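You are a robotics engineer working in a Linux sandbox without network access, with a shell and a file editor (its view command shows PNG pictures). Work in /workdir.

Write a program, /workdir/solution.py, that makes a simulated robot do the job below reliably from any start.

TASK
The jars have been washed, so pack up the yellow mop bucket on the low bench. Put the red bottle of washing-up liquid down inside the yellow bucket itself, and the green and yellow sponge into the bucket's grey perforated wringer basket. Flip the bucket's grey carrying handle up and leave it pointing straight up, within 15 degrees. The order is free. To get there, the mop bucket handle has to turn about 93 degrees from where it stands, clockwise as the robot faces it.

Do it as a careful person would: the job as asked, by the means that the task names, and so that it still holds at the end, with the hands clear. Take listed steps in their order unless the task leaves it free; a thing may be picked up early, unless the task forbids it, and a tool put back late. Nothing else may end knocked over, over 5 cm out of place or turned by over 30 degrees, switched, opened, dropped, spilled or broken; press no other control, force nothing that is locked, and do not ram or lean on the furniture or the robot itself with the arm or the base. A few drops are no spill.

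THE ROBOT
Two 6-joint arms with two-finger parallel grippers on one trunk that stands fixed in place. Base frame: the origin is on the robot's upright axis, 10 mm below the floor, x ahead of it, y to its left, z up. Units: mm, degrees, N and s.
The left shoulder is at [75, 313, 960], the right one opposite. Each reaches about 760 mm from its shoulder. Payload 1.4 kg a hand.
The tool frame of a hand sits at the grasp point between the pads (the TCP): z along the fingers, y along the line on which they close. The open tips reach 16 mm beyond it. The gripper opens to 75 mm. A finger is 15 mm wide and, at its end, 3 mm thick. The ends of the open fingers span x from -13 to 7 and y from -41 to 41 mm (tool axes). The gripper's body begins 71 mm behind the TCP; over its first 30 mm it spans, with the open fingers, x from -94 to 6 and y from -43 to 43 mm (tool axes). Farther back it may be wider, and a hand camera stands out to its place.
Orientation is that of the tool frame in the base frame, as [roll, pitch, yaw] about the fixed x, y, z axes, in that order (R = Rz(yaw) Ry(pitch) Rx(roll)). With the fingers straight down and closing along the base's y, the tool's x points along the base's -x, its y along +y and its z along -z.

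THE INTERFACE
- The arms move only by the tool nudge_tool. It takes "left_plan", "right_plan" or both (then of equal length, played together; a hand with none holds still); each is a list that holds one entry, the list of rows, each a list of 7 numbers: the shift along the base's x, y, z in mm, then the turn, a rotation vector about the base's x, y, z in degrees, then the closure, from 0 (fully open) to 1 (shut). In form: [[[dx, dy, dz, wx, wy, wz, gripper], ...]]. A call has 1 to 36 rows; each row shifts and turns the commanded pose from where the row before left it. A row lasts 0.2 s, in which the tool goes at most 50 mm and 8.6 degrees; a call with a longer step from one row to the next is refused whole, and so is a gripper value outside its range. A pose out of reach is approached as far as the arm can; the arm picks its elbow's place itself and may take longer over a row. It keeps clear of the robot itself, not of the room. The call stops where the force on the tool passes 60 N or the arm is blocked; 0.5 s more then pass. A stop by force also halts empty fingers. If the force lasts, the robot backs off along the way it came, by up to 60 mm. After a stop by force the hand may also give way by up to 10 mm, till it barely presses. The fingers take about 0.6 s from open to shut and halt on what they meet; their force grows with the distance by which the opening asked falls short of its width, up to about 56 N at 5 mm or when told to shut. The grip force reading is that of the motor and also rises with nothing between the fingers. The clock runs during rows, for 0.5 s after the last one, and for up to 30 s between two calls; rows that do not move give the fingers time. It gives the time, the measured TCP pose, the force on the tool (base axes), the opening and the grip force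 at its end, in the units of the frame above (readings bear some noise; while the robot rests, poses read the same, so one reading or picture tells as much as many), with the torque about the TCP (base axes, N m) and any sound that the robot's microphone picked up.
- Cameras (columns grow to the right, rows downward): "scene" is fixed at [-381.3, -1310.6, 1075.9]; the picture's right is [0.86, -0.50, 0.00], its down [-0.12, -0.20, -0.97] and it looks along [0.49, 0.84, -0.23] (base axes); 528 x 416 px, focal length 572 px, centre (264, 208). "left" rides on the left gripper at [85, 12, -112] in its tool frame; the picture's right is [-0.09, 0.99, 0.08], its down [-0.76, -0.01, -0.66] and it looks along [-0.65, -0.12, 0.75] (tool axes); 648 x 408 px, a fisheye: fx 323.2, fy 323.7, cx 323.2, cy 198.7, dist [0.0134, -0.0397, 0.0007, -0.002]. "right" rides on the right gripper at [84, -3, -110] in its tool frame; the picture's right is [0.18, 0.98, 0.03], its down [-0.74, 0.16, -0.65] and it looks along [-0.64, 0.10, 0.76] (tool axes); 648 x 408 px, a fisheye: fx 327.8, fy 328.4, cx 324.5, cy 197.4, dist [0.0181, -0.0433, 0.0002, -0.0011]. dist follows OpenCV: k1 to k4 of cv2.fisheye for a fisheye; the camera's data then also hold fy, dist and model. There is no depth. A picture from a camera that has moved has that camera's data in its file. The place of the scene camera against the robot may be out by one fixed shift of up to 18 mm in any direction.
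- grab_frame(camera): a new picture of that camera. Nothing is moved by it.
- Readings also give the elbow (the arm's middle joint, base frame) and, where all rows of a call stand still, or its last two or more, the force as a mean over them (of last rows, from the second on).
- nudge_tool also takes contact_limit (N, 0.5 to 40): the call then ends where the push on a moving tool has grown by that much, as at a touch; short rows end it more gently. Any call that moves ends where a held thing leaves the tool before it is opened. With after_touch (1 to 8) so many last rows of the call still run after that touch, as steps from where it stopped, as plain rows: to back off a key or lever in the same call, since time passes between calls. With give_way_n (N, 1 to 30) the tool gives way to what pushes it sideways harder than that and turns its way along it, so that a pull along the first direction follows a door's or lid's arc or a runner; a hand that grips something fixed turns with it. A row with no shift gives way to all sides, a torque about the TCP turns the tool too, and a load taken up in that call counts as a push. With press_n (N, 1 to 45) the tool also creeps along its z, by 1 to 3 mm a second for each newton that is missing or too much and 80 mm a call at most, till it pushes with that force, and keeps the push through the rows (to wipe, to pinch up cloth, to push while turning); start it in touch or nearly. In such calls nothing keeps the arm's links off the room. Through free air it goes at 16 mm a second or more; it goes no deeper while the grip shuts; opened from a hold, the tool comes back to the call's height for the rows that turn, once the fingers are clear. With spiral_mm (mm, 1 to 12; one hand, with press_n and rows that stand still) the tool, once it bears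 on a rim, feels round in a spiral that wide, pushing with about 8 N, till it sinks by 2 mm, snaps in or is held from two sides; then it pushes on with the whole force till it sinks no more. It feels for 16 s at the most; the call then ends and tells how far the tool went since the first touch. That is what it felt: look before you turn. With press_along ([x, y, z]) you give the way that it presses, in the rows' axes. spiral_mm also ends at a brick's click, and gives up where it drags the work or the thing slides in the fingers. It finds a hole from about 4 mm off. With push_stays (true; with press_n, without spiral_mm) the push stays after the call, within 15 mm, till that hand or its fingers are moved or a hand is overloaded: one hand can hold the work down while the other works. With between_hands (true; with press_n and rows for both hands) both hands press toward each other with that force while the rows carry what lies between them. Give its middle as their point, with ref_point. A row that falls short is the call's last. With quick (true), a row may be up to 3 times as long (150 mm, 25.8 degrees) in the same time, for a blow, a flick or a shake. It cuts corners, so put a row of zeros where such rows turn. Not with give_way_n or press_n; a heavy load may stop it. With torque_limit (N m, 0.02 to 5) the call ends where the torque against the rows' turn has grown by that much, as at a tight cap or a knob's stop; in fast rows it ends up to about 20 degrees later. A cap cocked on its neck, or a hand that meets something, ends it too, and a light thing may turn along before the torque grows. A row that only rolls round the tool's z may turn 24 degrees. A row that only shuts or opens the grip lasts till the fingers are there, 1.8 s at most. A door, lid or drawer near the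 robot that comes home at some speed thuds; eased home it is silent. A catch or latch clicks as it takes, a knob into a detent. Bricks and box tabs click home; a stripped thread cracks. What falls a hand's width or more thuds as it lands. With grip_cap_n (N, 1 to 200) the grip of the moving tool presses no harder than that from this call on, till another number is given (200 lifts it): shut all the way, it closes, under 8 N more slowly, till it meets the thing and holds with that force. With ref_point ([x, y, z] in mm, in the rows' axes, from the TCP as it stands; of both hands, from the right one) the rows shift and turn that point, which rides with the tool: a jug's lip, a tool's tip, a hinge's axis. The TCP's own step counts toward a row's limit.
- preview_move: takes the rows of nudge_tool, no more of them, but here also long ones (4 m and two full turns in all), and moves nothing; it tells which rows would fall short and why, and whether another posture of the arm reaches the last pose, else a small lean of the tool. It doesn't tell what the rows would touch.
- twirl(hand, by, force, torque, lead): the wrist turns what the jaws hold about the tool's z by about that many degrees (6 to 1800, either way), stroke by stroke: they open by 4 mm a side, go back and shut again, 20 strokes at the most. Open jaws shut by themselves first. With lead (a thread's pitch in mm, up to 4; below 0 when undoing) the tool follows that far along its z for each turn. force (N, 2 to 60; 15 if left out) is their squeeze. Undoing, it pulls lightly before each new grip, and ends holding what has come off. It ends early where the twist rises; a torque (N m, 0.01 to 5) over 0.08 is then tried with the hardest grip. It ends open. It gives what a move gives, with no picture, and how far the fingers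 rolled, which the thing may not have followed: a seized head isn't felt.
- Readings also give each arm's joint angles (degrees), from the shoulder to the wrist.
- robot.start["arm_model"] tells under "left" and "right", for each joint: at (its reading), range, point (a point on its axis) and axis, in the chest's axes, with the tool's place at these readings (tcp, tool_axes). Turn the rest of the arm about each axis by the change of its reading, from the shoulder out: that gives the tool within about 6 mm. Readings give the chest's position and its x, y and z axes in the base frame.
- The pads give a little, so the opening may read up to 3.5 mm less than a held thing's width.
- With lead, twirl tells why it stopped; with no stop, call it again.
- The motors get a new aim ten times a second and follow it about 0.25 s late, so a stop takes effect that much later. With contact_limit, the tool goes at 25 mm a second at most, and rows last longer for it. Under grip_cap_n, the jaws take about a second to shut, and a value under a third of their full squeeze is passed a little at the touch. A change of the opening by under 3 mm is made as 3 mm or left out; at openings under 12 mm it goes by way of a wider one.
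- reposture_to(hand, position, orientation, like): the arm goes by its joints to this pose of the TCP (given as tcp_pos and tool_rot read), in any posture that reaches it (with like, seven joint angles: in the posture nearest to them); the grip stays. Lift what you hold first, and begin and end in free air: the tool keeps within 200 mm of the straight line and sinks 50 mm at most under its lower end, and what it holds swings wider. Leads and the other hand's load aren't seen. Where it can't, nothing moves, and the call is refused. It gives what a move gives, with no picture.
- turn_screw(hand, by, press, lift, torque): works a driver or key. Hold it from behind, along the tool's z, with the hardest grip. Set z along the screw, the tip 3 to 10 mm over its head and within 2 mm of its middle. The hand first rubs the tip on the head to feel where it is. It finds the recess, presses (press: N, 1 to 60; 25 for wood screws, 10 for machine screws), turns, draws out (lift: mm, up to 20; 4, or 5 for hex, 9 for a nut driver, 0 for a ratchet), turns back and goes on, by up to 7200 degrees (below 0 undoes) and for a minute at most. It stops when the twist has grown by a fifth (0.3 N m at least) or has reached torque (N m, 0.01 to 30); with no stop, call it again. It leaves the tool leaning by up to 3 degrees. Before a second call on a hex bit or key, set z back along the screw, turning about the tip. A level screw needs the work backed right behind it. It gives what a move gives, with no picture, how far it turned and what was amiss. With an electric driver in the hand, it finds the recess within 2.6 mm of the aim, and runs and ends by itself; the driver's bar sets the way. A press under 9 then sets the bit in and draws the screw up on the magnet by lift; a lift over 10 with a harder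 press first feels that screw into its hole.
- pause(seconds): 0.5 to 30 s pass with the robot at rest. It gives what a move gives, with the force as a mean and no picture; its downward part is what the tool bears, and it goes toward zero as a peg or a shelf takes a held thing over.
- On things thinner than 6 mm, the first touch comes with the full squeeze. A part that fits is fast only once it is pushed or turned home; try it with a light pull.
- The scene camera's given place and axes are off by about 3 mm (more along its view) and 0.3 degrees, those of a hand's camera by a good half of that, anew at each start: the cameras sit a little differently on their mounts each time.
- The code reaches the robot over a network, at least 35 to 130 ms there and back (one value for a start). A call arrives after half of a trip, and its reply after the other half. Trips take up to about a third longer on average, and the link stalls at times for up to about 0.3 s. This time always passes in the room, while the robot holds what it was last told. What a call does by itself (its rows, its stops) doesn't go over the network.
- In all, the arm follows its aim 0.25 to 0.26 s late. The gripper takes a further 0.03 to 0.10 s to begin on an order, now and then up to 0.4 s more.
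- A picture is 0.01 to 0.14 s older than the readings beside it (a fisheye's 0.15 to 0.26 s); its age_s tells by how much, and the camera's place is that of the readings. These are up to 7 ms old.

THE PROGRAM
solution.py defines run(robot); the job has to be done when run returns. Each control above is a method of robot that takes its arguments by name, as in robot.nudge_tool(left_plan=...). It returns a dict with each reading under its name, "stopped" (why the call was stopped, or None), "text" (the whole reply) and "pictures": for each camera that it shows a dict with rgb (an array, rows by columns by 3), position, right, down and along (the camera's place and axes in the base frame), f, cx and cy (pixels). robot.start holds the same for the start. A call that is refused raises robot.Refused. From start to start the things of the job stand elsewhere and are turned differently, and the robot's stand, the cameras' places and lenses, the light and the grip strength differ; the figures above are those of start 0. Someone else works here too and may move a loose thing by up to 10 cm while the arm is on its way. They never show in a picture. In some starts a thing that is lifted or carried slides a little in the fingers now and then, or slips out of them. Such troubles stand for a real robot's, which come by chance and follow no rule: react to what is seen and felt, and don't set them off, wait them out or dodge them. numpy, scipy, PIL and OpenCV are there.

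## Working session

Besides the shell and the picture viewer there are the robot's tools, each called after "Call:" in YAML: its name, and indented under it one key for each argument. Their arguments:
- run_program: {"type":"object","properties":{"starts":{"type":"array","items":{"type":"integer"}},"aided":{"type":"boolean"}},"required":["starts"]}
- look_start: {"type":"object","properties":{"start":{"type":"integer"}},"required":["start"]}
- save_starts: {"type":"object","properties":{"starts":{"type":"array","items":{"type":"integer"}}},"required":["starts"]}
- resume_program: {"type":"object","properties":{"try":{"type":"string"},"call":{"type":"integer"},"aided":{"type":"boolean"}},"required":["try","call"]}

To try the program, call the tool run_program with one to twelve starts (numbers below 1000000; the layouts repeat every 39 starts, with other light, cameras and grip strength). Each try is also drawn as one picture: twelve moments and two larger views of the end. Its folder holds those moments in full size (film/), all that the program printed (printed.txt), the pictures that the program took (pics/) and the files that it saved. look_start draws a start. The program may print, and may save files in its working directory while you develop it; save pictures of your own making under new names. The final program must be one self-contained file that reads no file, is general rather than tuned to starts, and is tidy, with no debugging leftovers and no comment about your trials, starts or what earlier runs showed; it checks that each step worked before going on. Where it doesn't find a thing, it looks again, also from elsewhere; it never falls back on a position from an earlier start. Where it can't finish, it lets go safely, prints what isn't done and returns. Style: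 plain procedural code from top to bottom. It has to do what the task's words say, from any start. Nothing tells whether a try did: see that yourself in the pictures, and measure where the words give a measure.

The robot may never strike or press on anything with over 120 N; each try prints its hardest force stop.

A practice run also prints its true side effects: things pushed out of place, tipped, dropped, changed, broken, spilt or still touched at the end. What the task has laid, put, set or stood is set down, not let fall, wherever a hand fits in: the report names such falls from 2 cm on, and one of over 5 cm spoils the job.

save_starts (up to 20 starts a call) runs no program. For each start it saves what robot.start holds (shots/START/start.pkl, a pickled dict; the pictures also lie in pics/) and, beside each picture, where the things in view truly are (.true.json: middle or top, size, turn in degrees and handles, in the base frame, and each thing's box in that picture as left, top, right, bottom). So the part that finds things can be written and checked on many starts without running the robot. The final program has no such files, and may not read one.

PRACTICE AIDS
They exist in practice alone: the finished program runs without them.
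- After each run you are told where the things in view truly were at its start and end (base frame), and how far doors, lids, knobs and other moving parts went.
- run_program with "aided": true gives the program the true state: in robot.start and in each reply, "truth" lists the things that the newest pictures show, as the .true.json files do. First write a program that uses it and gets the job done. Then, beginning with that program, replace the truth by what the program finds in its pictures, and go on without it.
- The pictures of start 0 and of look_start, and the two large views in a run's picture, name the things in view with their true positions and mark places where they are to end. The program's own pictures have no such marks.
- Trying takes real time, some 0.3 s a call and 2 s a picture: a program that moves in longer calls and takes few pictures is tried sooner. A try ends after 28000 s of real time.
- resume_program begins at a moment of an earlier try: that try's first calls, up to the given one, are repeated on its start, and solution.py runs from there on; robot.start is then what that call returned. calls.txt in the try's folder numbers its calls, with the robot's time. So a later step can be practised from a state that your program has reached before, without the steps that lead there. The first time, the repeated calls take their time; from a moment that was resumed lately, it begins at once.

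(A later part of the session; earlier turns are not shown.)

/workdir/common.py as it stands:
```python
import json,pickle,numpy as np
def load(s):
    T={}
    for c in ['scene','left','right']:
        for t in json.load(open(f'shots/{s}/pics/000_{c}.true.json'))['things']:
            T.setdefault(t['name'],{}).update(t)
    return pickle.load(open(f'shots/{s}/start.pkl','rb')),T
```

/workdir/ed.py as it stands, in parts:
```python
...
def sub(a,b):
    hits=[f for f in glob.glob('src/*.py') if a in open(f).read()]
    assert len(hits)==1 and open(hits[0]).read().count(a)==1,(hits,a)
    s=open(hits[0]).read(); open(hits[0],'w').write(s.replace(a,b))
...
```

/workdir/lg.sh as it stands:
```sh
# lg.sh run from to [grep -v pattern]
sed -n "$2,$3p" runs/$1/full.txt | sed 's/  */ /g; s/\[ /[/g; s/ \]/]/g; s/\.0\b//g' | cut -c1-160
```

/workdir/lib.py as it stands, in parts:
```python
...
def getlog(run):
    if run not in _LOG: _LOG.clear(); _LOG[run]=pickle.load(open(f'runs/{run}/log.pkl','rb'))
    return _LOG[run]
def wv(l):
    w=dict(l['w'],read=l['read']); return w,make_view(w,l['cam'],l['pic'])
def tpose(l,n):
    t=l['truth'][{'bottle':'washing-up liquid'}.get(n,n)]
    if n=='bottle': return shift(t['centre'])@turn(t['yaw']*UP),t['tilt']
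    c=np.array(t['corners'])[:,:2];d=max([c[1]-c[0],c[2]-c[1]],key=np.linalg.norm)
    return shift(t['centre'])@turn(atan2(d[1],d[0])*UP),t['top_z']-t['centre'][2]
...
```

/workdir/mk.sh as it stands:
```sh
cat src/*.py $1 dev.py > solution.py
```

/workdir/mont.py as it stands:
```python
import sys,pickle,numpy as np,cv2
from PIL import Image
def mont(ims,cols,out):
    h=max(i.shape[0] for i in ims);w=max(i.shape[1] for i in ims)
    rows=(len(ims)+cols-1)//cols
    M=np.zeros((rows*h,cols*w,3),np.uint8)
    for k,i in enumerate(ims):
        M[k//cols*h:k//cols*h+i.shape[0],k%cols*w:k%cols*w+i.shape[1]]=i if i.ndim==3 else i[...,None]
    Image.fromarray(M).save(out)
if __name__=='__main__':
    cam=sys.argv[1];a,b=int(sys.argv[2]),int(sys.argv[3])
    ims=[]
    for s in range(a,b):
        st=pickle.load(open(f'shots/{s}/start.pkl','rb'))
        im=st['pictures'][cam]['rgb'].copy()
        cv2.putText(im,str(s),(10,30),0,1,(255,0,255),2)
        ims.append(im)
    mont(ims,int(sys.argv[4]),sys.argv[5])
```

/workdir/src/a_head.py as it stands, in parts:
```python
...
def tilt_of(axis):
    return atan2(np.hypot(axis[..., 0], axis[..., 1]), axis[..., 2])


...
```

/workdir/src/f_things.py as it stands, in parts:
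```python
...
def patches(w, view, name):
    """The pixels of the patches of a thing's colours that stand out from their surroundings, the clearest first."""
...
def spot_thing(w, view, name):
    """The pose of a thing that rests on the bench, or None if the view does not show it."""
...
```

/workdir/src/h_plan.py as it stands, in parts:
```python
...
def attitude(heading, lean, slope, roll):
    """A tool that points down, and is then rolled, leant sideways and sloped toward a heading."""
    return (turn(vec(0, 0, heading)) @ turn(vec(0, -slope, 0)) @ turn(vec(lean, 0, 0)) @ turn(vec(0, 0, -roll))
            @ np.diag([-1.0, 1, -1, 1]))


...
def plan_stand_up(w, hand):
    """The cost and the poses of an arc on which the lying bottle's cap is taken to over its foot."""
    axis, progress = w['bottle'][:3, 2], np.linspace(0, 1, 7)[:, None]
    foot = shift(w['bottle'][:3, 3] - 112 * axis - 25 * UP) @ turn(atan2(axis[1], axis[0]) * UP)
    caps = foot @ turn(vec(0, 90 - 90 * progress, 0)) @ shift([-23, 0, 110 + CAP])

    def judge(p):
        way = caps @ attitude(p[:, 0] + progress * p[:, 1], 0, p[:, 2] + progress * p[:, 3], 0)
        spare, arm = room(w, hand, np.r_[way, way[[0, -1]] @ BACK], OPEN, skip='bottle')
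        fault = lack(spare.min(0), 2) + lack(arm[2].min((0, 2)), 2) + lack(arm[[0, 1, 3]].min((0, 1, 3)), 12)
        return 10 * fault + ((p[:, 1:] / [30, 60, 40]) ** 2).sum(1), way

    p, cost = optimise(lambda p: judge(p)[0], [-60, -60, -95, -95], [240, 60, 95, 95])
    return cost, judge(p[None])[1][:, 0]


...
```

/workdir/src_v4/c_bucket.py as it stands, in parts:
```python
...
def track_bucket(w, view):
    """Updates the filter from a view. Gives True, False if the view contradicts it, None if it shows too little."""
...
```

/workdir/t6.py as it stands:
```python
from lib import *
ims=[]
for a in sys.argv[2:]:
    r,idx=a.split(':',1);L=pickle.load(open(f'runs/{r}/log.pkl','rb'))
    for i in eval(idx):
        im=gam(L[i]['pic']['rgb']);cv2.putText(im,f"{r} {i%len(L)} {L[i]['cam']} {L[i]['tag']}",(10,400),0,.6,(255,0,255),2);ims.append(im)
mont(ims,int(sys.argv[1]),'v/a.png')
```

```bash
cd /workdir && export OMP_NUM_THREADS=1 OPENBLAS_NUM_THREADS=1; python t6.py 3 '029_start32:[13,14,15,17,18,22]' '028_start14:[12,13,14]' >/dev/null; cat src/f_things.py
```

```text
# ---------------------------------------------------------------- seeing the bottle, the sponge and the jar

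LABEL = 0.25  # the share of red in the bottle's label, on average


def thing_solids(name):
    """A thing's convex parts about its middle, each with how much of it shows the thing's colour."""
    if name == 'sponge':
        corners = np.array([[45, 25], [40, 30]])[:, None] * [[1, 1], [1, -1], [-1, 1], [-1, -1]]
        return [(share, vec(corners[..., :1], corners[..., 1:], z).reshape(-1, 3))
                for share, z in (((0.4, 0.5), [-14, 9]), (1.0, [9, 15]))]
    around = np.arange(0, 360, 22.5)
    boxy = 1 + 0.07 * sin(2 * around[:, None]) ** 2 * [1, 1, 0]
    rings = [ring(size, around) * (boxy if size[0] > size[1] else 1) - 112 * UP for size in BOTTLE]
    return [(share, np.vstack(rings[first:last])) for share, first, last in ((0.8, 0, 2), (LABEL, 1, 3), (0.9, 2, 6), (0.9, 5, 7), (0, 7, 10))]


def bucket_parts(w, view):
    """Which part of the bucket shows in each pixel of a view."""
    return draw_bucket(view, inv(camera_pose(w['state'], view)) @ bucket_pose(w['state']), w['handle'])


def patches(w, view, name):
    """The pixels of the patches of a thing's colours that stand out from their surroundings, the clearest first."""
    clear, found = view['free'] * (cv2.dilate(bucket_parts(w, view), np.ones((5, 5))) == 0), []
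    for key, least, step in SHADES[name]:
        _, labels, stats, _ = cv2.connectedComponentsWithStats((view[key] * clear > least).astype(np.uint8))
        for i in np.nonzero(stats[1:, 4] >= 40)[0] + 1:
            inside = (labels == i).astype(np.uint8)
            around = cv2.dilate(inside, np.ones((17, 17))) > cv2.dilate(inside, np.ones((9, 9)))
            contrast = np.median(view[key][inside > 0]) - np.median(view[key][around & (clear > 0)].tolist() or [1])
            found.append((contrast / step, np.argwhere(inside)[:, ::-1]))
    return [pixels for contrast, pixels in sorted(found, key=lambda entry: -entry[0]) if contrast > 1]


def fit_thing(w, view, name, patch, poses, low, high):
    """The pose, out of `poses(p)`, whose outline matches a patch best, and how well (1 is perfect)."""
    to_camera, solids = inv(camera_pose(w['state'], view)), thing_solids(name)
    inside = np.zeros_like(view['free'])
    inside[patch[:, 1], patch[:, 0]] = 1
    bucket = cv2.dilate(bucket_parts(w, view), np.ones((5, 5))) > 0
    scale = 60 / np.ptp(patch, axis=0).max()
    offset = 70 - scale * patch.mean(0)
    colour, yellow, free, bucket, inside = (
        cv2.warpAffine(image.astype(np.float32), np.c_[scale * np.eye(2), offset], (140, 140))
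        for image in (view[name], view['yellow'], view['free'], bucket, inside))
    level = max(np.percentile(colour[inside > 0.5], 70), 0.12)
    around = (cv2.dilate(inside, np.ones((31, 31))) - cv2.dilate(inside, np.ones((15, 15)))) > 0.5
    ground = np.clip(np.percentile(colour[around], 85), 0, 0.7 * level)
    paint, foam = np.clip(4 * (colour - ground) / (level - ground) - 1.2, 0, 1), 0
    if name == 'sponge':
        foam = np.clip(4 * yellow - 0.8, 0, 1) * (1 - bucket / 2)
        paint = paint * (yellow * bucket < 0.5)
    eye, middle = inv(to_camera)[:2, 3], poses(np.array([low, high], float))[:, :2, 3].mean(0)
    in_front = np.linalg.norm(middle - eye) < np.linalg.norm(w['state'][:2] - eye) - 40
    seen = ((free > 0.5) & ((bucket < 0.5) | (paint > 0.6) | in_front & (yellow > 0.5))).astype(np.uint8)
    paint = np.dstack([np.maximum(paint, 0.4 * foam), 0.5 * foam * (1 - paint)]).astype(np.float32)

    def drawings(p):
        parts = [carry(to_camera @ poses(p), points) for _, points in solids]
        corners = [np.round(16 * (scale * project(view, part) + offset)).astype(np.int32) for part in parts]
        for i, order in enumerate(np.argsort([-np.linalg.norm(part.mean(1), axis=1) for part in parts], axis=0).T):
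            drawn = np.zeros_like(paint)
            for k in order:
                cv2.fillConvexPoly(drawn, cv2.convexHull(corners[k][i]), solids[k][0], 8, 4)
            yield drawn

    p, _ = optimise(lambda p: np.array([cv2.norm(drawn, paint, cv2.NORM_L2SQR, seen) for drawn in drawings(p)]),
                    low, high, 30, 12 * len(low))
    drawn = next(drawings(p[None]))
    zone = (seen * (drawn[..., 0] + inside) > 0) & (drawn[..., 0] != LABEL)
    match = 1 - ((drawn - paint)[zone] ** 2).sum() / ((paint[zone] ** 2).sum() + 1)
    return poses(p[None])[0], match - lack(drawn[seen > 0, 0].sum() / (drawn[..., 0].sum() + 1), 0.6)


def spot_thing(w, view, name):
    """The pose of a thing that rests on the bench, or None if the view does not show it."""
    eye, bench, best = camera_pose(w['state'], view), w['state'][2] + 3, (0.72, None)
    for patch in patches(w, view, name):
        rays = sight(view, patch) @ eye[:3, :3].T
        ray = unit(rays.mean(0))
        for rank, (tipped, height, patch_height) in enumerate(RESTS[name]):
            distance = (bench + patch_height - eye[2, 3]) / min(ray[2], -1e-3)
            spot = (eye[:3, 3] + distance * ray)[:2]
            from_bucket = ellipse_gap(*(spot - w['state'][:2]) @ bucket_pose(w['state'])[:2, :2], *FOOT[:2])
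            area = len(patch) * (distance / view['f']) ** 2
            if 300 < area < 16000 and 0 < from_bucket < 480 and np.hypot(spot[0], abs(spot[1]) - 300) < 780:
                resting = shift((bench + height) * UP) @ turn(tipped)
                T, match = fit_thing(w, view, name, patch, lambda p: shift(p * [1, 1, 0]) @ turn(p * UP) @ resting,
                                     [*spot - 60, -180], [*spot + 60, 180])
                best = max(best, (match - 0.05 * (rank > 0), T), key=lambda entry: entry[0])
        if best[1] is not None:
            break
    return best[1]


def refit_thing(w, view, name):
    """The shift by which a close view shows a thing to be off its believed place, or None if it is not near that.
    One view tells little about distance, so there is little slack along the line of sight."""
    eye, middle = camera_pose(w['state'], view), w[name][:3, 3]
    covered = outline(view, [carry(inv(eye) @ w[name], points) for _, points in thing_solids(name)]) * view['free']
    if covered.sum() < 200:
        return np.zeros(3)
    line = unit(middle - eye[:3, 3])
    right = unit(np.cross(eye[:3, 1], line))
    axes, slack = np.array([right, np.cross(line, right), line]), np.array([32, 32, 6, 5])
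    T, match = fit_thing(w, view, name, np.argwhere(covered)[:, ::-1], lambda p: (
        shift(middle + p[:, :3] @ axes) @ turn(p[:, 3:] * UP) @ shift(-middle) @ w[name]), -slack, slack)
    return T[:3, 3] - middle if match > 0.65 and np.linalg.norm(T[:3, 3] - middle) < 28 else None


def shows_packed(w, view, name):
    """Tells if the sponge's colours show inside the basket, or the bottle's or its cap's inside the bucket itself."""
    in_camera = inv(camera_pose(w['state'], view)) @ bucket_pose(w['state'])
    rim, x, part, size = (BASKET_RIM, BASKET_X, 5, 18) if name == 'sponge' else (WALL_TOP, 0, 2, 10)
    inside = outline(view, [carry(in_camera, ring(rim, np.arange(0, 360, 10), x))]) * (bucket_parts(w, view) == part)
    inside = cv2.erode(inside, np.ones((5, 5))) * view['free'] > 0
    if name == 'sponge':
        shows = (view['sponge'] > 0.08) | (view['yellow'] > 0.4)
    else:
        red, light = (view[key] - np.median(view[key][inside].tolist() or [0]) for key in ('bottle', 'light'))
        shows = (red > 0.18) | (view['yellow'] < 0.4) & (light > 0)
    pixels = int(size * view['f'] / np.linalg.norm(carry(in_camera, vec([x], 0, 200)))) + 1
    disc = cv2.getStructuringElement(cv2.MORPH_ELLIPSE, (pixels, pixels))
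    return bool(view['tracked'] and cv2.erode((shows & inside).astype(np.uint8), disc).any())


def spot_jar(w, views):
    """The middle of the big jar's foot, from its dark outline and its bright lid, or None if it is out of view."""
    grid = vec(*np.meshgrid(np.arange(200, 900, 8), np.arange(-850, 100, 8)), w['state'][2]).reshape(-1, 3)
    grid, score = grid[np.linalg.norm(grid - w['state'][:3], axis=1) > 330, None], 0
    z = np.linspace(0, 320, 14)
    r = np.interp(z, *JAR)
    radii, heights, dark = np.r_[r, r, [JAR[1][-1]] * 24], np.r_[z, z, [JAR[0][-1]] * 24], np.r_[[1] * 28, [-1] * 24]
    for view in views:
        eye = camera_pose(w['state'], view)
        x, y, height = np.moveaxis(eye[:3, 3] - grid, -1, 0)
        spread = np.degrees(np.arccos(np.clip((r + np.gradient(r, z) * (height - z)) / np.hypot(x, y), -1, 1)))
        angles = atan2(y, x) + np.c_[spread, -spread, np.tile(np.arange(0, 360, 15), (len(grid), 1))]
        light = np.where(view['free'] > 0, view['light'], np.nan)
        inner, outer = (project(view, carry(inv(eye), grid + vec(size * cos(angles), size * sin(angles), heights)))
                        for size in (radii - 9, radii + 9))
        inner, outer = (sample(light, np.clip(pixels, 0, np.subtract(light.shape[::-1], 1)), 0) for pixels in (inner, outer))
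        score = score + np.nansum(np.clip(dark * (outer - inner), -0.25, 0.25) - 0.06, axis=1)
    return grid[score.argmax(), 0] if score.max() > 0 else None


def spot_handle(w, views):
    """The angle from upright at which a smooth grey bar with two edges shows best, and how clearly."""
    angles, score = np.arange(-93, 93.1, 1.0), 0
    frames, line = bucket_pose(w['state']) @ handle_frame(angles), ring(HANDLE, np.linspace(195, 345, 61))
    along, up = unit(np.gradient(carry(frames, line), axis=1)), frames[:, None, :3, 2]
    for view in views:
        eye = camera_pose(w['state'], view)
        normal = unit(np.cross(along, carry(frames, line) - eye[:3, 3]))
        half = np.hypot(HANDLE_BAR[0] * (normal * np.cross(along, up)).sum(-1), HANDLE_BAR[1] * (normal * up).sum(-1))
        middle, edge = (project(view, carry(inv(eye), carry(frames, line) + s * half[..., None] * normal)) for s in (0, 1))
        across, colours = edge - middle, np.log(cv2.GaussianBlur(view['rgb'].astype(np.float32), (0, 0), 0.8) + 10)
        inside, *beside = (np.stack([sample(channel, middle + s * (across + 3 * unit(across))) for channel in cv2.split(colours)], -1)
                           for s in (0, -1, 1))
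        contrast = np.clip([np.linalg.norm(side - inside, axis=-1) for side in beside], 0, 0.4).mean(0)
        rough = np.clip(np.linalg.norm(np.gradient(inside, axis=1), axis=-1), 0, 0.2)
        merit = contrast - 0.12 - 2 * rough - 0.5 * np.clip(sample(view['yellow'], middle) - 0.4, 0, 1)
        score = score + (merit * sample(view['free'], middle, 0)).sum(1)
    return angles[score.argmax()], score.max()
```

View /workdir/v/a.png

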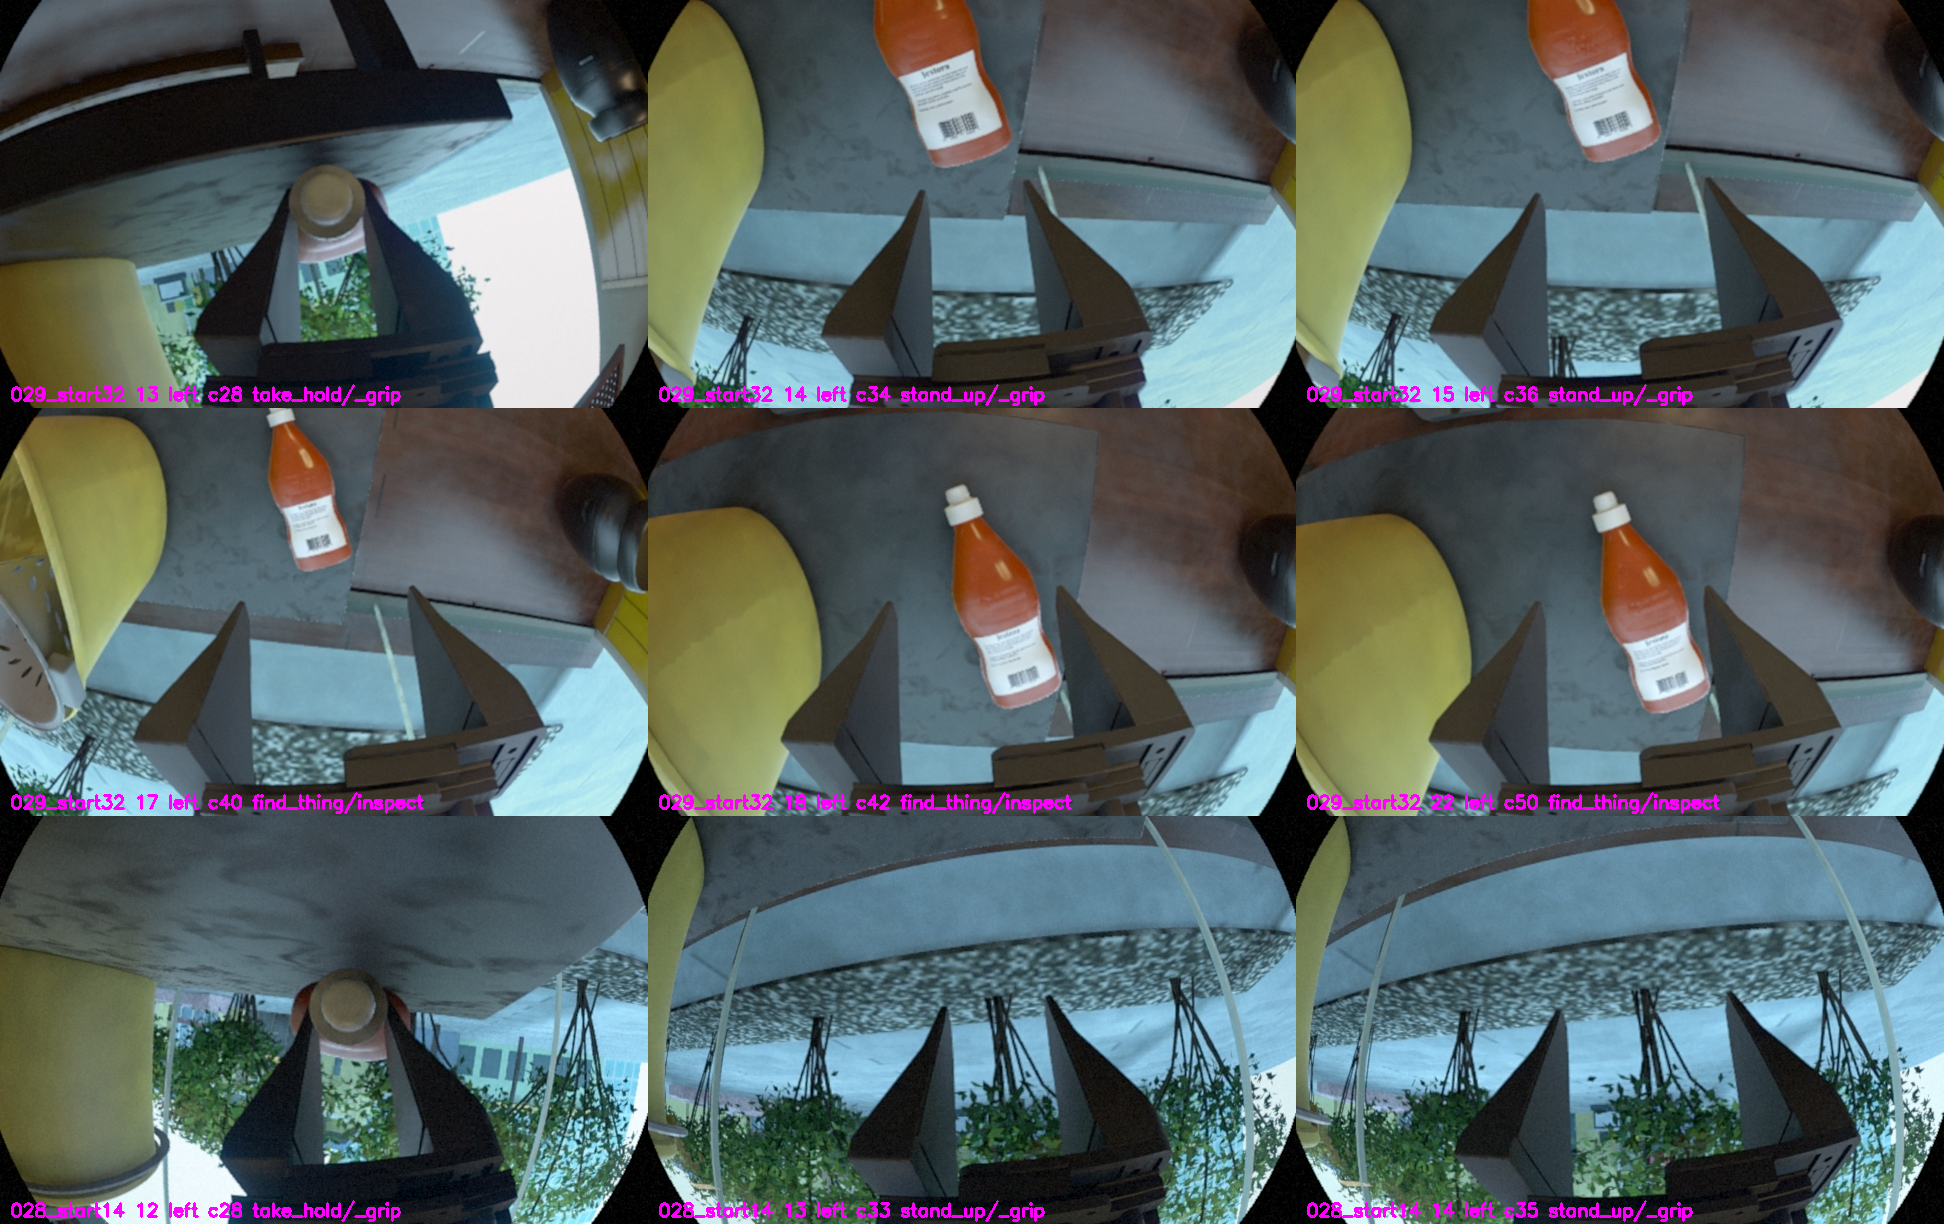

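```bash
cd /workdir && export OMP_NUM_THREADS=1 OPENBLAS_NUM_THREADS=1; cat lib.py; cat > t44.py <<'E'
from lib import *
import lib
L=getlog('029_start32')
S=lib.S if hasattr(lib,'S') else None
E
cat ed.py; cat t42.py | head -40
```

```text
import pickle,glob,sys,time,os
from common import *
from mont import mont
SRC=''.join(open(f).read() for f in sorted(glob.glob('src/*.py')))
exec(SRC)
from vis0 import truepose
np.set_printoptions(precision=2,suppress=True,linewidth=220)
def replay(run,upto=99):
    L=pickle.load(open(run+'/log.pkl','rb'))[:upto]
    w=dict(read=L[0]['read'],mount={},state=np.r_[500,0,385,np.zeros(25)],cov=first_covariance(),handle=93.)
    V=[make_view(w,l['cam'],l['pic']) for l in L[:3]];search_bucket(w,V)
    for l in L[3:]:
        w['read']=l['read'];V.append(make_view(w,l['cam'],l['pic']));track_bucket(w,V[-1])
    return w,V,L
def gam(im):return (255*(im/255.)**0.7).astype(np.uint8)
_LOG={}
def getlog(run):
    if run not in _LOG: _LOG.clear(); _LOG[run]=pickle.load(open(f'runs/{run}/log.pkl','rb'))
    return _LOG[run]
def wv(l):
    w=dict(l['w'],read=l['read']); return w,make_view(w,l['cam'],l['pic'])
def tpose(l,n):
    t=l['truth'][{'bottle':'washing-up liquid'}.get(n,n)]
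    if n=='bottle': return shift(t['centre'])@turn(t['yaw']*UP),t['tilt']
    c=np.array(t['corners'])[:,:2];d=max([c[1]-c[0],c[2]-c[1]],key=np.linalg.norm)
    return shift(t['centre'])@turn(atan2(d[1],d[0])*UP),t['top_z']-t['centre'][2]
def crop(w,v,n,T,size=320,text='',img=None):
    C=inv(camera_pose(w['state'],v))@T
    P=[project(v,carry(C,p)) for _,p in thing_solids(n)]
    A=np.vstack(P);s=size*.7/np.ptp(A,axis=0).max();o=size/2-s*(A.max(0)+A.min(0))/2
    im=cv2.warpAffine(gam(v['rgb']) if img is None else img,np.c_[s*np.eye(2),o],(size,size))
    for p in P: cv2.polylines(im,[cv2.convexHull(np.round(16*(s*p+o)).astype(np.int32))],True,(0,255,255),1,16,4)
    cv2.putText(im,text,(4,size-6),0,.45,(255,0,255),1);return im

import glob
def sub(a,b):
    hits=[f for f in glob.glob('src/*.py') if a in open(f).read()]
    assert len(hits)==1 and open(hits[0]).read().count(a)==1,(hits,a)
    s=open(hits[0]).read(); open(hits[0],'w').write(s.replace(a,b))
def func(name,new):
    f,=[f for f in glob.glob('src/*.py') if f'\ndef {name}(' in open(f).read()]
    s=open(f).read(); i=s.index(f'\ndef {name}(')+1; j=s.find('\n\n\n',i); j=len(s.rstrip('\n')) if j<0 else j
    open(f,'w').write(s[:i]+new.strip('\n')+s[j:] if new else s[:i]+s[j+3:])
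# sponge views cache: spot + refit errors
from lib import *
from multiprocessing import Pool
name=sys.argv[1]
def collect(run):
    txt=open(f'runs/{run}/full.txt').read();L=getlog(run);import re
    return [(run,int(i),k,L[int(i)]) for i,k in re.findall(r'\[(\d+) c\d+ t\d+\] (spot|refit) '+name,txt) if not run.startswith('025') or 15<int(i)<24]
if len(sys.argv)>2:
    pickle.dump([x for a in sys.argv[2:] for p in sorted(glob.glob('runs/'+a)) for x in collect(os.path.basename(p))],open(f'cache_{name}.pkl','wb'))
D=[d for d in pickle.load(open(f'cache_{name}.pkl','rb')) if d[1] not in(5,8)]
def one(j):
    run,i,k,l=D[j];w,v=wv(l);track_bucket(w,v);import lib
    M={};f=lib.fit_thing
    def g(*a):
        r=f(*a);M['m']=max(M.get('m',-9),r[1]);return r
    lib.fit_thing=g
    r=spot_thing(w,v,name) if k=='spot' else refit_thing(w,v,name)
    lib.fit_thing=f
    T=tpose(l,name)[0];d=np.linalg.norm(camera_pose(w['state'],v)[:3,3]-T[:3,3])
    k=k if k=='refit' else 'lying' if name=='bottle' and tpose(l,name)[1]>45 else 'near' if d<400 else 'far'
    if r is None: return run,i,k,None,M.get('m',-9)
    P=r if k!='refit' else shift(r)@w[name]
    return run,i,k,np.r_[(P-T)[:3,3],(atan2(P[1,0],P[0,0])-atan2(T[1,0],T[0,0])+90)%180-90],M.get('m',1)
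if __name__=='__main__':
    R=Pool(2).map(one,range(len(D)))
    for k in sorted({r[2] for r in R if r[3] is not None}):
        E=np.array([r[3] for r in R if r[2]==k and r[3] is not None]);m=[r[4] for r in R if r[2]==k and r[3] is not None]
        print(k,len(E),'sd',E.std(0),'max',abs(E).max(0),'match',np.percentile(m,[0,5,50]),'none',[(r[0][:3]+'_'+r[0][9:],r[1],round(float(r[4]),2)) for r in R if r[2]==k and r[3] is None])
```

```bash
cd /workdir && export OMP_NUM_THREADS=1 OPENBLAS_NUM_THREADS=1; cat > t44.py <<'E'
from lib import *
import lib
L=getlog('029_start32')
f=lib.fit_thing
def g(*a):
    r=f(*a);print('   ',len(a[3]),a[3].mean(0),r[0][:3,3],round(tilt_of(r[0][:3,2])),round(r[1],2));return r
lib.fit_thing=g
for i in (18,22,24):
    w,v=wv(L[i]);track_bucket(w,v)
    print(i,[(len(p),p.mean(0).round()) for p in patches(w,v,'bottle')],tpose(L[i],'bottle')[0][:3,3])
    spot_thing(w,v,'bottle')
E
python t44.py
```

```text
18 [(4190, array([339., 158.])), (6737, array([342., 170.])), (42, array([398., 234.]))] [531. 359. 413.]
    4190 [338.67 158.47] [480.89 347.37 507.78] 0 0.74
    4190 [338.67 158.47] [522.47 361.1  420.78] 90 0.6
22 [(4142, array([339., 165.])), (6709, array([342., 177.])), (45, array([400., 240.]))] [531. 359. 413.]
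    4142 [338.73 164.81] [480.11 347.13 506.69] 0 0.72
    4142 [338.73 164.81] [525.84 361.9  419.69] 90 0.58
    6709 [341.64 176.74] [488.33 350.26 506.69] 0 0.92
    6709 [341.64 176.74] [524.61 360.56 419.69] 90 0.92
24 [(648, array([476.,  75.])), (1151, array([481.,  78.]))] [531. 359. 413.]
    648 [476.45  75.39] [474.14 318.82 506.94] 0 0.72
    648 [476.45  75.39] [489.96 326.56 419.94] 90 0.72
    1151 [480.87  78.19] [479.91 317.63 506.94] 0 0.86
    1151 [480.87  78.19] [523.99 359.5  419.94] 90 0.9
```

```bash
cd /workdir && export OMP_NUM_THREADS=1 OPENBLAS_NUM_THREADS=1; cp -r src src_v5; (time python t42.py bottle '02[2346]*' '029*') 2>&1 | cut -c1-420 | head -8; cat > e10.py <<'E'
from ed import *
sub("""                best = max(best, (match - 0.05 * (rank > 0), T), key=lambda entry: entry[0])
        if best[1] is not None:
            break
""","""                as_before = w[name] is not None and np.linalg.norm((T - w[name])[:3, 3]) < 40
                merit = match - 0.05 * (rank > 0) + 0.15 * (as_before and name == 'bottle')
                best = max(best, (merit, T), key=lambda entry: entry[0])
        if best[0] > 0.8:
            break
""")
sub("""    \"\"\"The cost and the poses of an arc on which the lying bottle's cap is taken to over its foot.\"\"\"
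    axis, progress = w['bottle'][:3, 2], np.linspace(0, 1, 7)[:, None]
""","""    \"\"\"The cost and the poses of an arc on which the lying bottle's cap is taken to over its foot. Only while the
    bottle leans far does its weight swivel it between the fingers, so after that the hand turns with it.\"\"\"
    axis, progress = w['bottle'][:3, 2], np.linspace(0, 1, 7)[:, None]
""")
sub("way = caps @ attitude(p[:, 0] + progress * p[:, 1], 0, p[:, 2] + progress * p[:, 3], 0)",
    "way = caps @ attitude(p[:, 0] + progress * p[:, 1], 0, p[:, 2] + np.minimum(2 * progress, 1) * p[:, 3], 0)")
E
python e10.py; python t42.py bottle 2>&1 | cut -c1-420
```

```text
far 2 sd [0.8  0.14 0.17 0.79] max [3.74 1.25 3.8  6.1 ] match [0.85 0.85 0.89] none [('026_19', 6, -9.0), ('026_32', 6, 0.08), ('026_35', 6, -9.0), ('026_6', 6, -9.0)]
lying 131 sd [21.67 10.01 43.12 52.32] max [68.84 41.37 94.78 90.  ] match [0.72 0.73 0.95] none [('026_32', 20, 0.01), ('029_32', 28, -9.0), ('029_32', 37, -9.0), ('029_32', 58, -9.0), ('029_32', 67, -9.0), ('029_32', 88, -9.0), ('029_32', 97, -9.0), ('029_32', 118, -9.0), ('029_32', 127, -9.0)]
near 53 sd [3.7  2.57 2.69 2.68] max [9.92 6.86 9.51 7.01] match [0.85 0.86 0.95] none []
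refit 88 sd [5.39 4.29 3.56 3.29] max [16.62 18.43  8.79 11.  ] match [0.84 0.92 0.97] none [('026_14', 33, 0.3), ('026_14', 40, 0.45), ('026_32', 23, -0.59), ('026_32', 26, -0.68), ('026_32', 29, -0.36), ('026_32', 32, -0.7), ('026_35', 21, 0.58), ('026_35', 24, 0.52), ('026_35', 27, 0.58), ('026_35', 30, 0.57)]

real	1m2.960s
user	1m51.464s
sys	0m3.611s
far 2 sd [0.8  0.14 0.17 0.79] max [3.74 1.25 3.8  6.1 ] match [0.85 0.85 0.89] none [('026_19', 6, -9.0), ('026_32', 6, 0.08), ('026_35', 6, -9.0), ('026_6', 6, -9.0)]
lying 131 sd [12.29  8.44 21.07 18.08] max [58.27 40.18 94.06 79.64] match [0.67 0.83 0.95] none [('026_32', 20, 0.01), ('029_32', 28, -9.0), ('029_32', 37, -9.0), ('029_32', 58, -9.0), ('029_32', 67, -9.0), ('029_32', 88, -9.0), ('029_32', 97, -9.0), ('029_32', 118, -9.0), ('029_32', 127, -9.0)]
near 53 sd [3.7  2.57 2.69 2.68] max [9.92 6.86 9.51 7.01] match [0.85 0.86 0.95] none []
refit 88 sd [5.39 4.29 3.56 3.29] max [16.62 18.43  8.79 11.  ] match [0.84 0.92 0.97] none [('026_14', 33, 0.3), ('026_14', 40, 0.45), ('026_32', 23, -0.59), ('026_32', 26, -0.68), ('026_32', 29, -0.36), ('026_32', 32, -0.7), ('026_35', 21, 0.58), ('026_35', 24, 0.52), ('026_35', 27, 0.58), ('026_35', 30, 0.57)]
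```

```bash
cd /workdir && export OMP_NUM_THREADS=1 OPENBLAS_NUM_THREADS=1; python t42.py sponge 2>&1 | cut -c1-300; sh mk.sh; (echo; echo "DROP,DH='bottle',0"; cat dev_drop.py dev_resume.py) >> solution.py; cat dev_drop.py dev_resume.py
```

```text
far 1 sd [0. 0. 0. 0.] max [1.07 6.59 1.06 1.27] match [0.95 0.95 0.95] none [('023_33', 27, -9.0)]
near 47 sd [3.91 2.69 2.45 0.88] max [15.47  6.39  8.04  2.85] match [0.92 0.94 0.97] none []
refit 56 sd [6.31 5.78 3.64 0.99] max [20.7  14.51 10.41  2.34] match [0.92 0.94 0.98] none []

_put_in=put_in
def put_in(robot,w,hand,name):
    if name==DROP and not _M.get('dropped'):
        _M['dropped']=1;a=240+(w['state'][0]*977)%110
        slide(robot,w,hand,shift(DH*UP)@tool_pose(w,hand))
        T=tool_pose(w,hand);T=pose((turn(vec(33*cos(a),33*sin(a),0))@T)[:3,:3],T[:3,3])
        slide(robot,w,hand,T);set_grip(robot,w,hand,OPEN);relax(robot,w,hand,0.0);robot.pause(seconds=2)
        raise RuntimeError('test drop')
    _put_in(robot,w,hand,name)
_attempt=attempt
def attempt(robot,w,step,*a):
    if step is raise_handle or (a and isinstance(a[0],str) and a[0]!=DROP): return True
    return _attempt(robot,w,step,*a)

_M['dropped']=1
_run2=run
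def run(robot):
    pics={}
    for c in('scene','left','right'):
        r=robot.grab_frame(camera=c);pics[c]=r['pictures'][c];robot.start.update(r)
    robot.start['pictures']=pics
    _run2(robot)
```

Call:
resume_program:
  try: "026_start14"
  call: 136
  aided: true

```text
start 14: the program ran to its end; ended at 425 s after 43 calls; force stops 0; side effects: washing up liquid was dropped, not set down; washing-up liquid was let fall 13 cm into its place; picture: runs/031_start14/film.png
truly, at the start (base frame, mm): washing-up liquid middle [605.0, 348.0, 501.0], turned -124.0 degrees; mop bucket top [637.0, 45.0, 393.0], turned -175.0 degrees; sponge middle [556.0, -199.0, 405.0]; mop bucket top [482.0, 32.0, 546.0], turned -175.0 degrees; mop bucket handle middle [539.0, 130.0, 630.0], turned to 93.0 degrees (shut 93.0, open -93.0)
truly, at the end (base frame, mm): washing-up liquid middle [551.0, 416.0, 414.0], turned -100.0 degrees; mop bucket top [638.0, 49.0, 393.0], turned -171.0 degrees; sponge middle [556.0, -199.0, 405.0]; mop bucket top [485.0, 24.0, 546.0], turned -171.0 degrees; mop bucket handle middle [534.0, 126.0, 630.0], turned to 93.0 degrees (shut 93.0, open -93.0); jar lid middle [570.0, -505.0, 806.0], turned -83.0 degrees
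truly, parts that move: mop bucket handle turns from 93 (shut) to -93 (open) degrees: 93 at the start, 93 to 93 on the way, 93 at the end
Mishap: the bottle lies out of reach
Mishap: the bottle lies out of reach
Mishap: the bottle lies out of reach
Mishap: the bottle lies out of reach
Not done: putting the bottle in.
```

Call:
resume_program:
  try: "026_start32"
  call: 80
  aided: true

```text
start 32: the program ran to its end; ended at 684 s after 163 calls; force stops 0; side effects: washing up liquid on the floor; picture: runs/032_start32/film.png
truly, at the start (base frame, mm): washing-up liquid middle [611.0, 265.0, 500.0], turned 139.0 degrees; sponge middle [385.0, -214.0, 404.0]; mop bucket top [644.0, 37.0, 545.0], turned -8.0 degrees; mop bucket handle middle [568.0, -46.0, 629.0], turned to 93.0 degrees (shut 93.0, open -93.0)
truly, at the end (base frame, mm): sponge middle [385.0, -214.0, 404.0]; mop bucket handle middle [568.0, -46.0, 629.0], turned to 93.0 degrees (shut 93.0, open -93.0); jar lid middle [466.0, -570.0, 805.0], turned -104.0 degrees
truly, parts that move: mop bucket handle turns from 93 (shut) to -93 (open) degrees: 93 at the start, 93 to 93 on the way, 93 at the end
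! 50 heard: thud
Mishap: the bottle is not to be seen on the bench
Mishap: the bottle is not to be seen on the bench
Mishap: the bottle is not to be seen on the bench
Mishap: the bottle is not to be seen on the bench
Not done: putting the bottle in.
```

```bash
cd /workdir && export OMP_NUM_THREADS=1 OPENBLAS_NUM_THREADS=1; sh lg.sh 032_start32 7 28; sh lg.sh 031_start14 7 9;  python t6.py 3 '032_start32:[13,14,15,17,18,19]' >/dev/null
```

```text
[12 c24 t310] spot bottle left [-9.4 5.2 6.2] dyaw 0 tilt 90/90 0.96 B [0.5 0.5 3.2] [580, 45] 93
[12 c24 t310] standup left 6 [189. 41. -59. 69.] 296
[12 c26 t322] mv take_hold l lag [-0.4 0.4 -1.2] w 74.5 0.1 B [0.5 0.5 3.2] [580, 45] 93
[13 c28 t323] grip take_hold l lag [-3. -0.1 -2.7] w 30 53.1 B [0.5 0.5 3.2] [580, 45] 93
[13 c33 t356] fl stand_up l lag [-5.8 -2.8 -4.2] w 30 52.9 B [0.5 0.5 3.2] [580, 45] 93
[14 c35 t358] grip stand_up l lag [-7.6 -4.4 -4.4] w 44.1 0 B [0.5 0.5 3.2] [580, 45] 93
[15 c37 t359] grip stand_up l lag [-3.9 -3.6 -2.] w 74.9 0.1 B [0.5 0.5 3.2] [580, 45] 93
[15 c38 t362] mv stand_up l lag [-2.3 0.5 -2.2] w 74.9 0.1 B [0.5 0.5 3.2] [580, 45] 93
[17 c41 t365] spot bottle left [-5.2 0.7 6.8] dyaw 1 tilt 90/90 0.97 B [-0.9 0.8 3.8] [580, 45] 93
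[18 c43 t368] spot bottle left [-8.1 -1.8 8.1] dyaw -0 tilt 90/90 0.96 B [-1.6 1. 5.1] [580, 45] 93
[18 c43 t368] standup left 31 [11. 60. 89. -31.] 420
[18 c45 t381] mv take_hold l lag [-1.3 1.5 -0.8] w 74.9 0 B [-1.6 1. 5.1] [580, 45] 93
[19 c47 t382] grip take_hold l lag [-0.2 0.4 -0.3] w 29.6 53 B [-1.6 1. 5.1] [580, 45] 93
[19 c50 t404] fl stand_up l lag [-34.9 -1.6 -50.3] w 29.6 53.2 B [-1.6 1. 5.1] [580, 45] 93
! 50 heard: thud
[20 c52 t405] grip stand_up l lag [-19.7 -6.6 -27.] w 43.3 0.1 B [-1.6 1. 5.1] [580, 45] 93
[21 c54 t406] grip stand_up l lag [-10.7 -1.8 -14.9] w 74.5 0.1 B [-1.6 1. 5.1] [580, 45] 93
[21 c55 t408] mv stand_up l lag [-4. -1.6 -4.4] w 74.5 0.1 B [-1.6 1. 5.1] [580, 45] 93
[23 c58 t414] spot bottle left None 0.96 B [-1.5 1.2 5.8] [580, 45] 93
[24 c60 t420] spot bottle left None 0.96 B [-1.4 1.3 5.4] [580, 45] 93
[25 c61 t420] spot bottle scene None 0.96 B [-1.5 0.9 5.4] [580, 45] 93
[26 c63 t423] spot bottle left None 0.96 B [-2.6 1.2 5.] [580, 45] 93
[11 c24 t403] spot bottle left [-8. 3.3 6.4] dyaw 1 tilt 90/90 0.97 B [0.6 0.5 3.4] [549, 35] 93
[11 c24 t403] standup left 133 [168. 17. -37. 74.] 418
Mishap: the bottle lies out of reach
```

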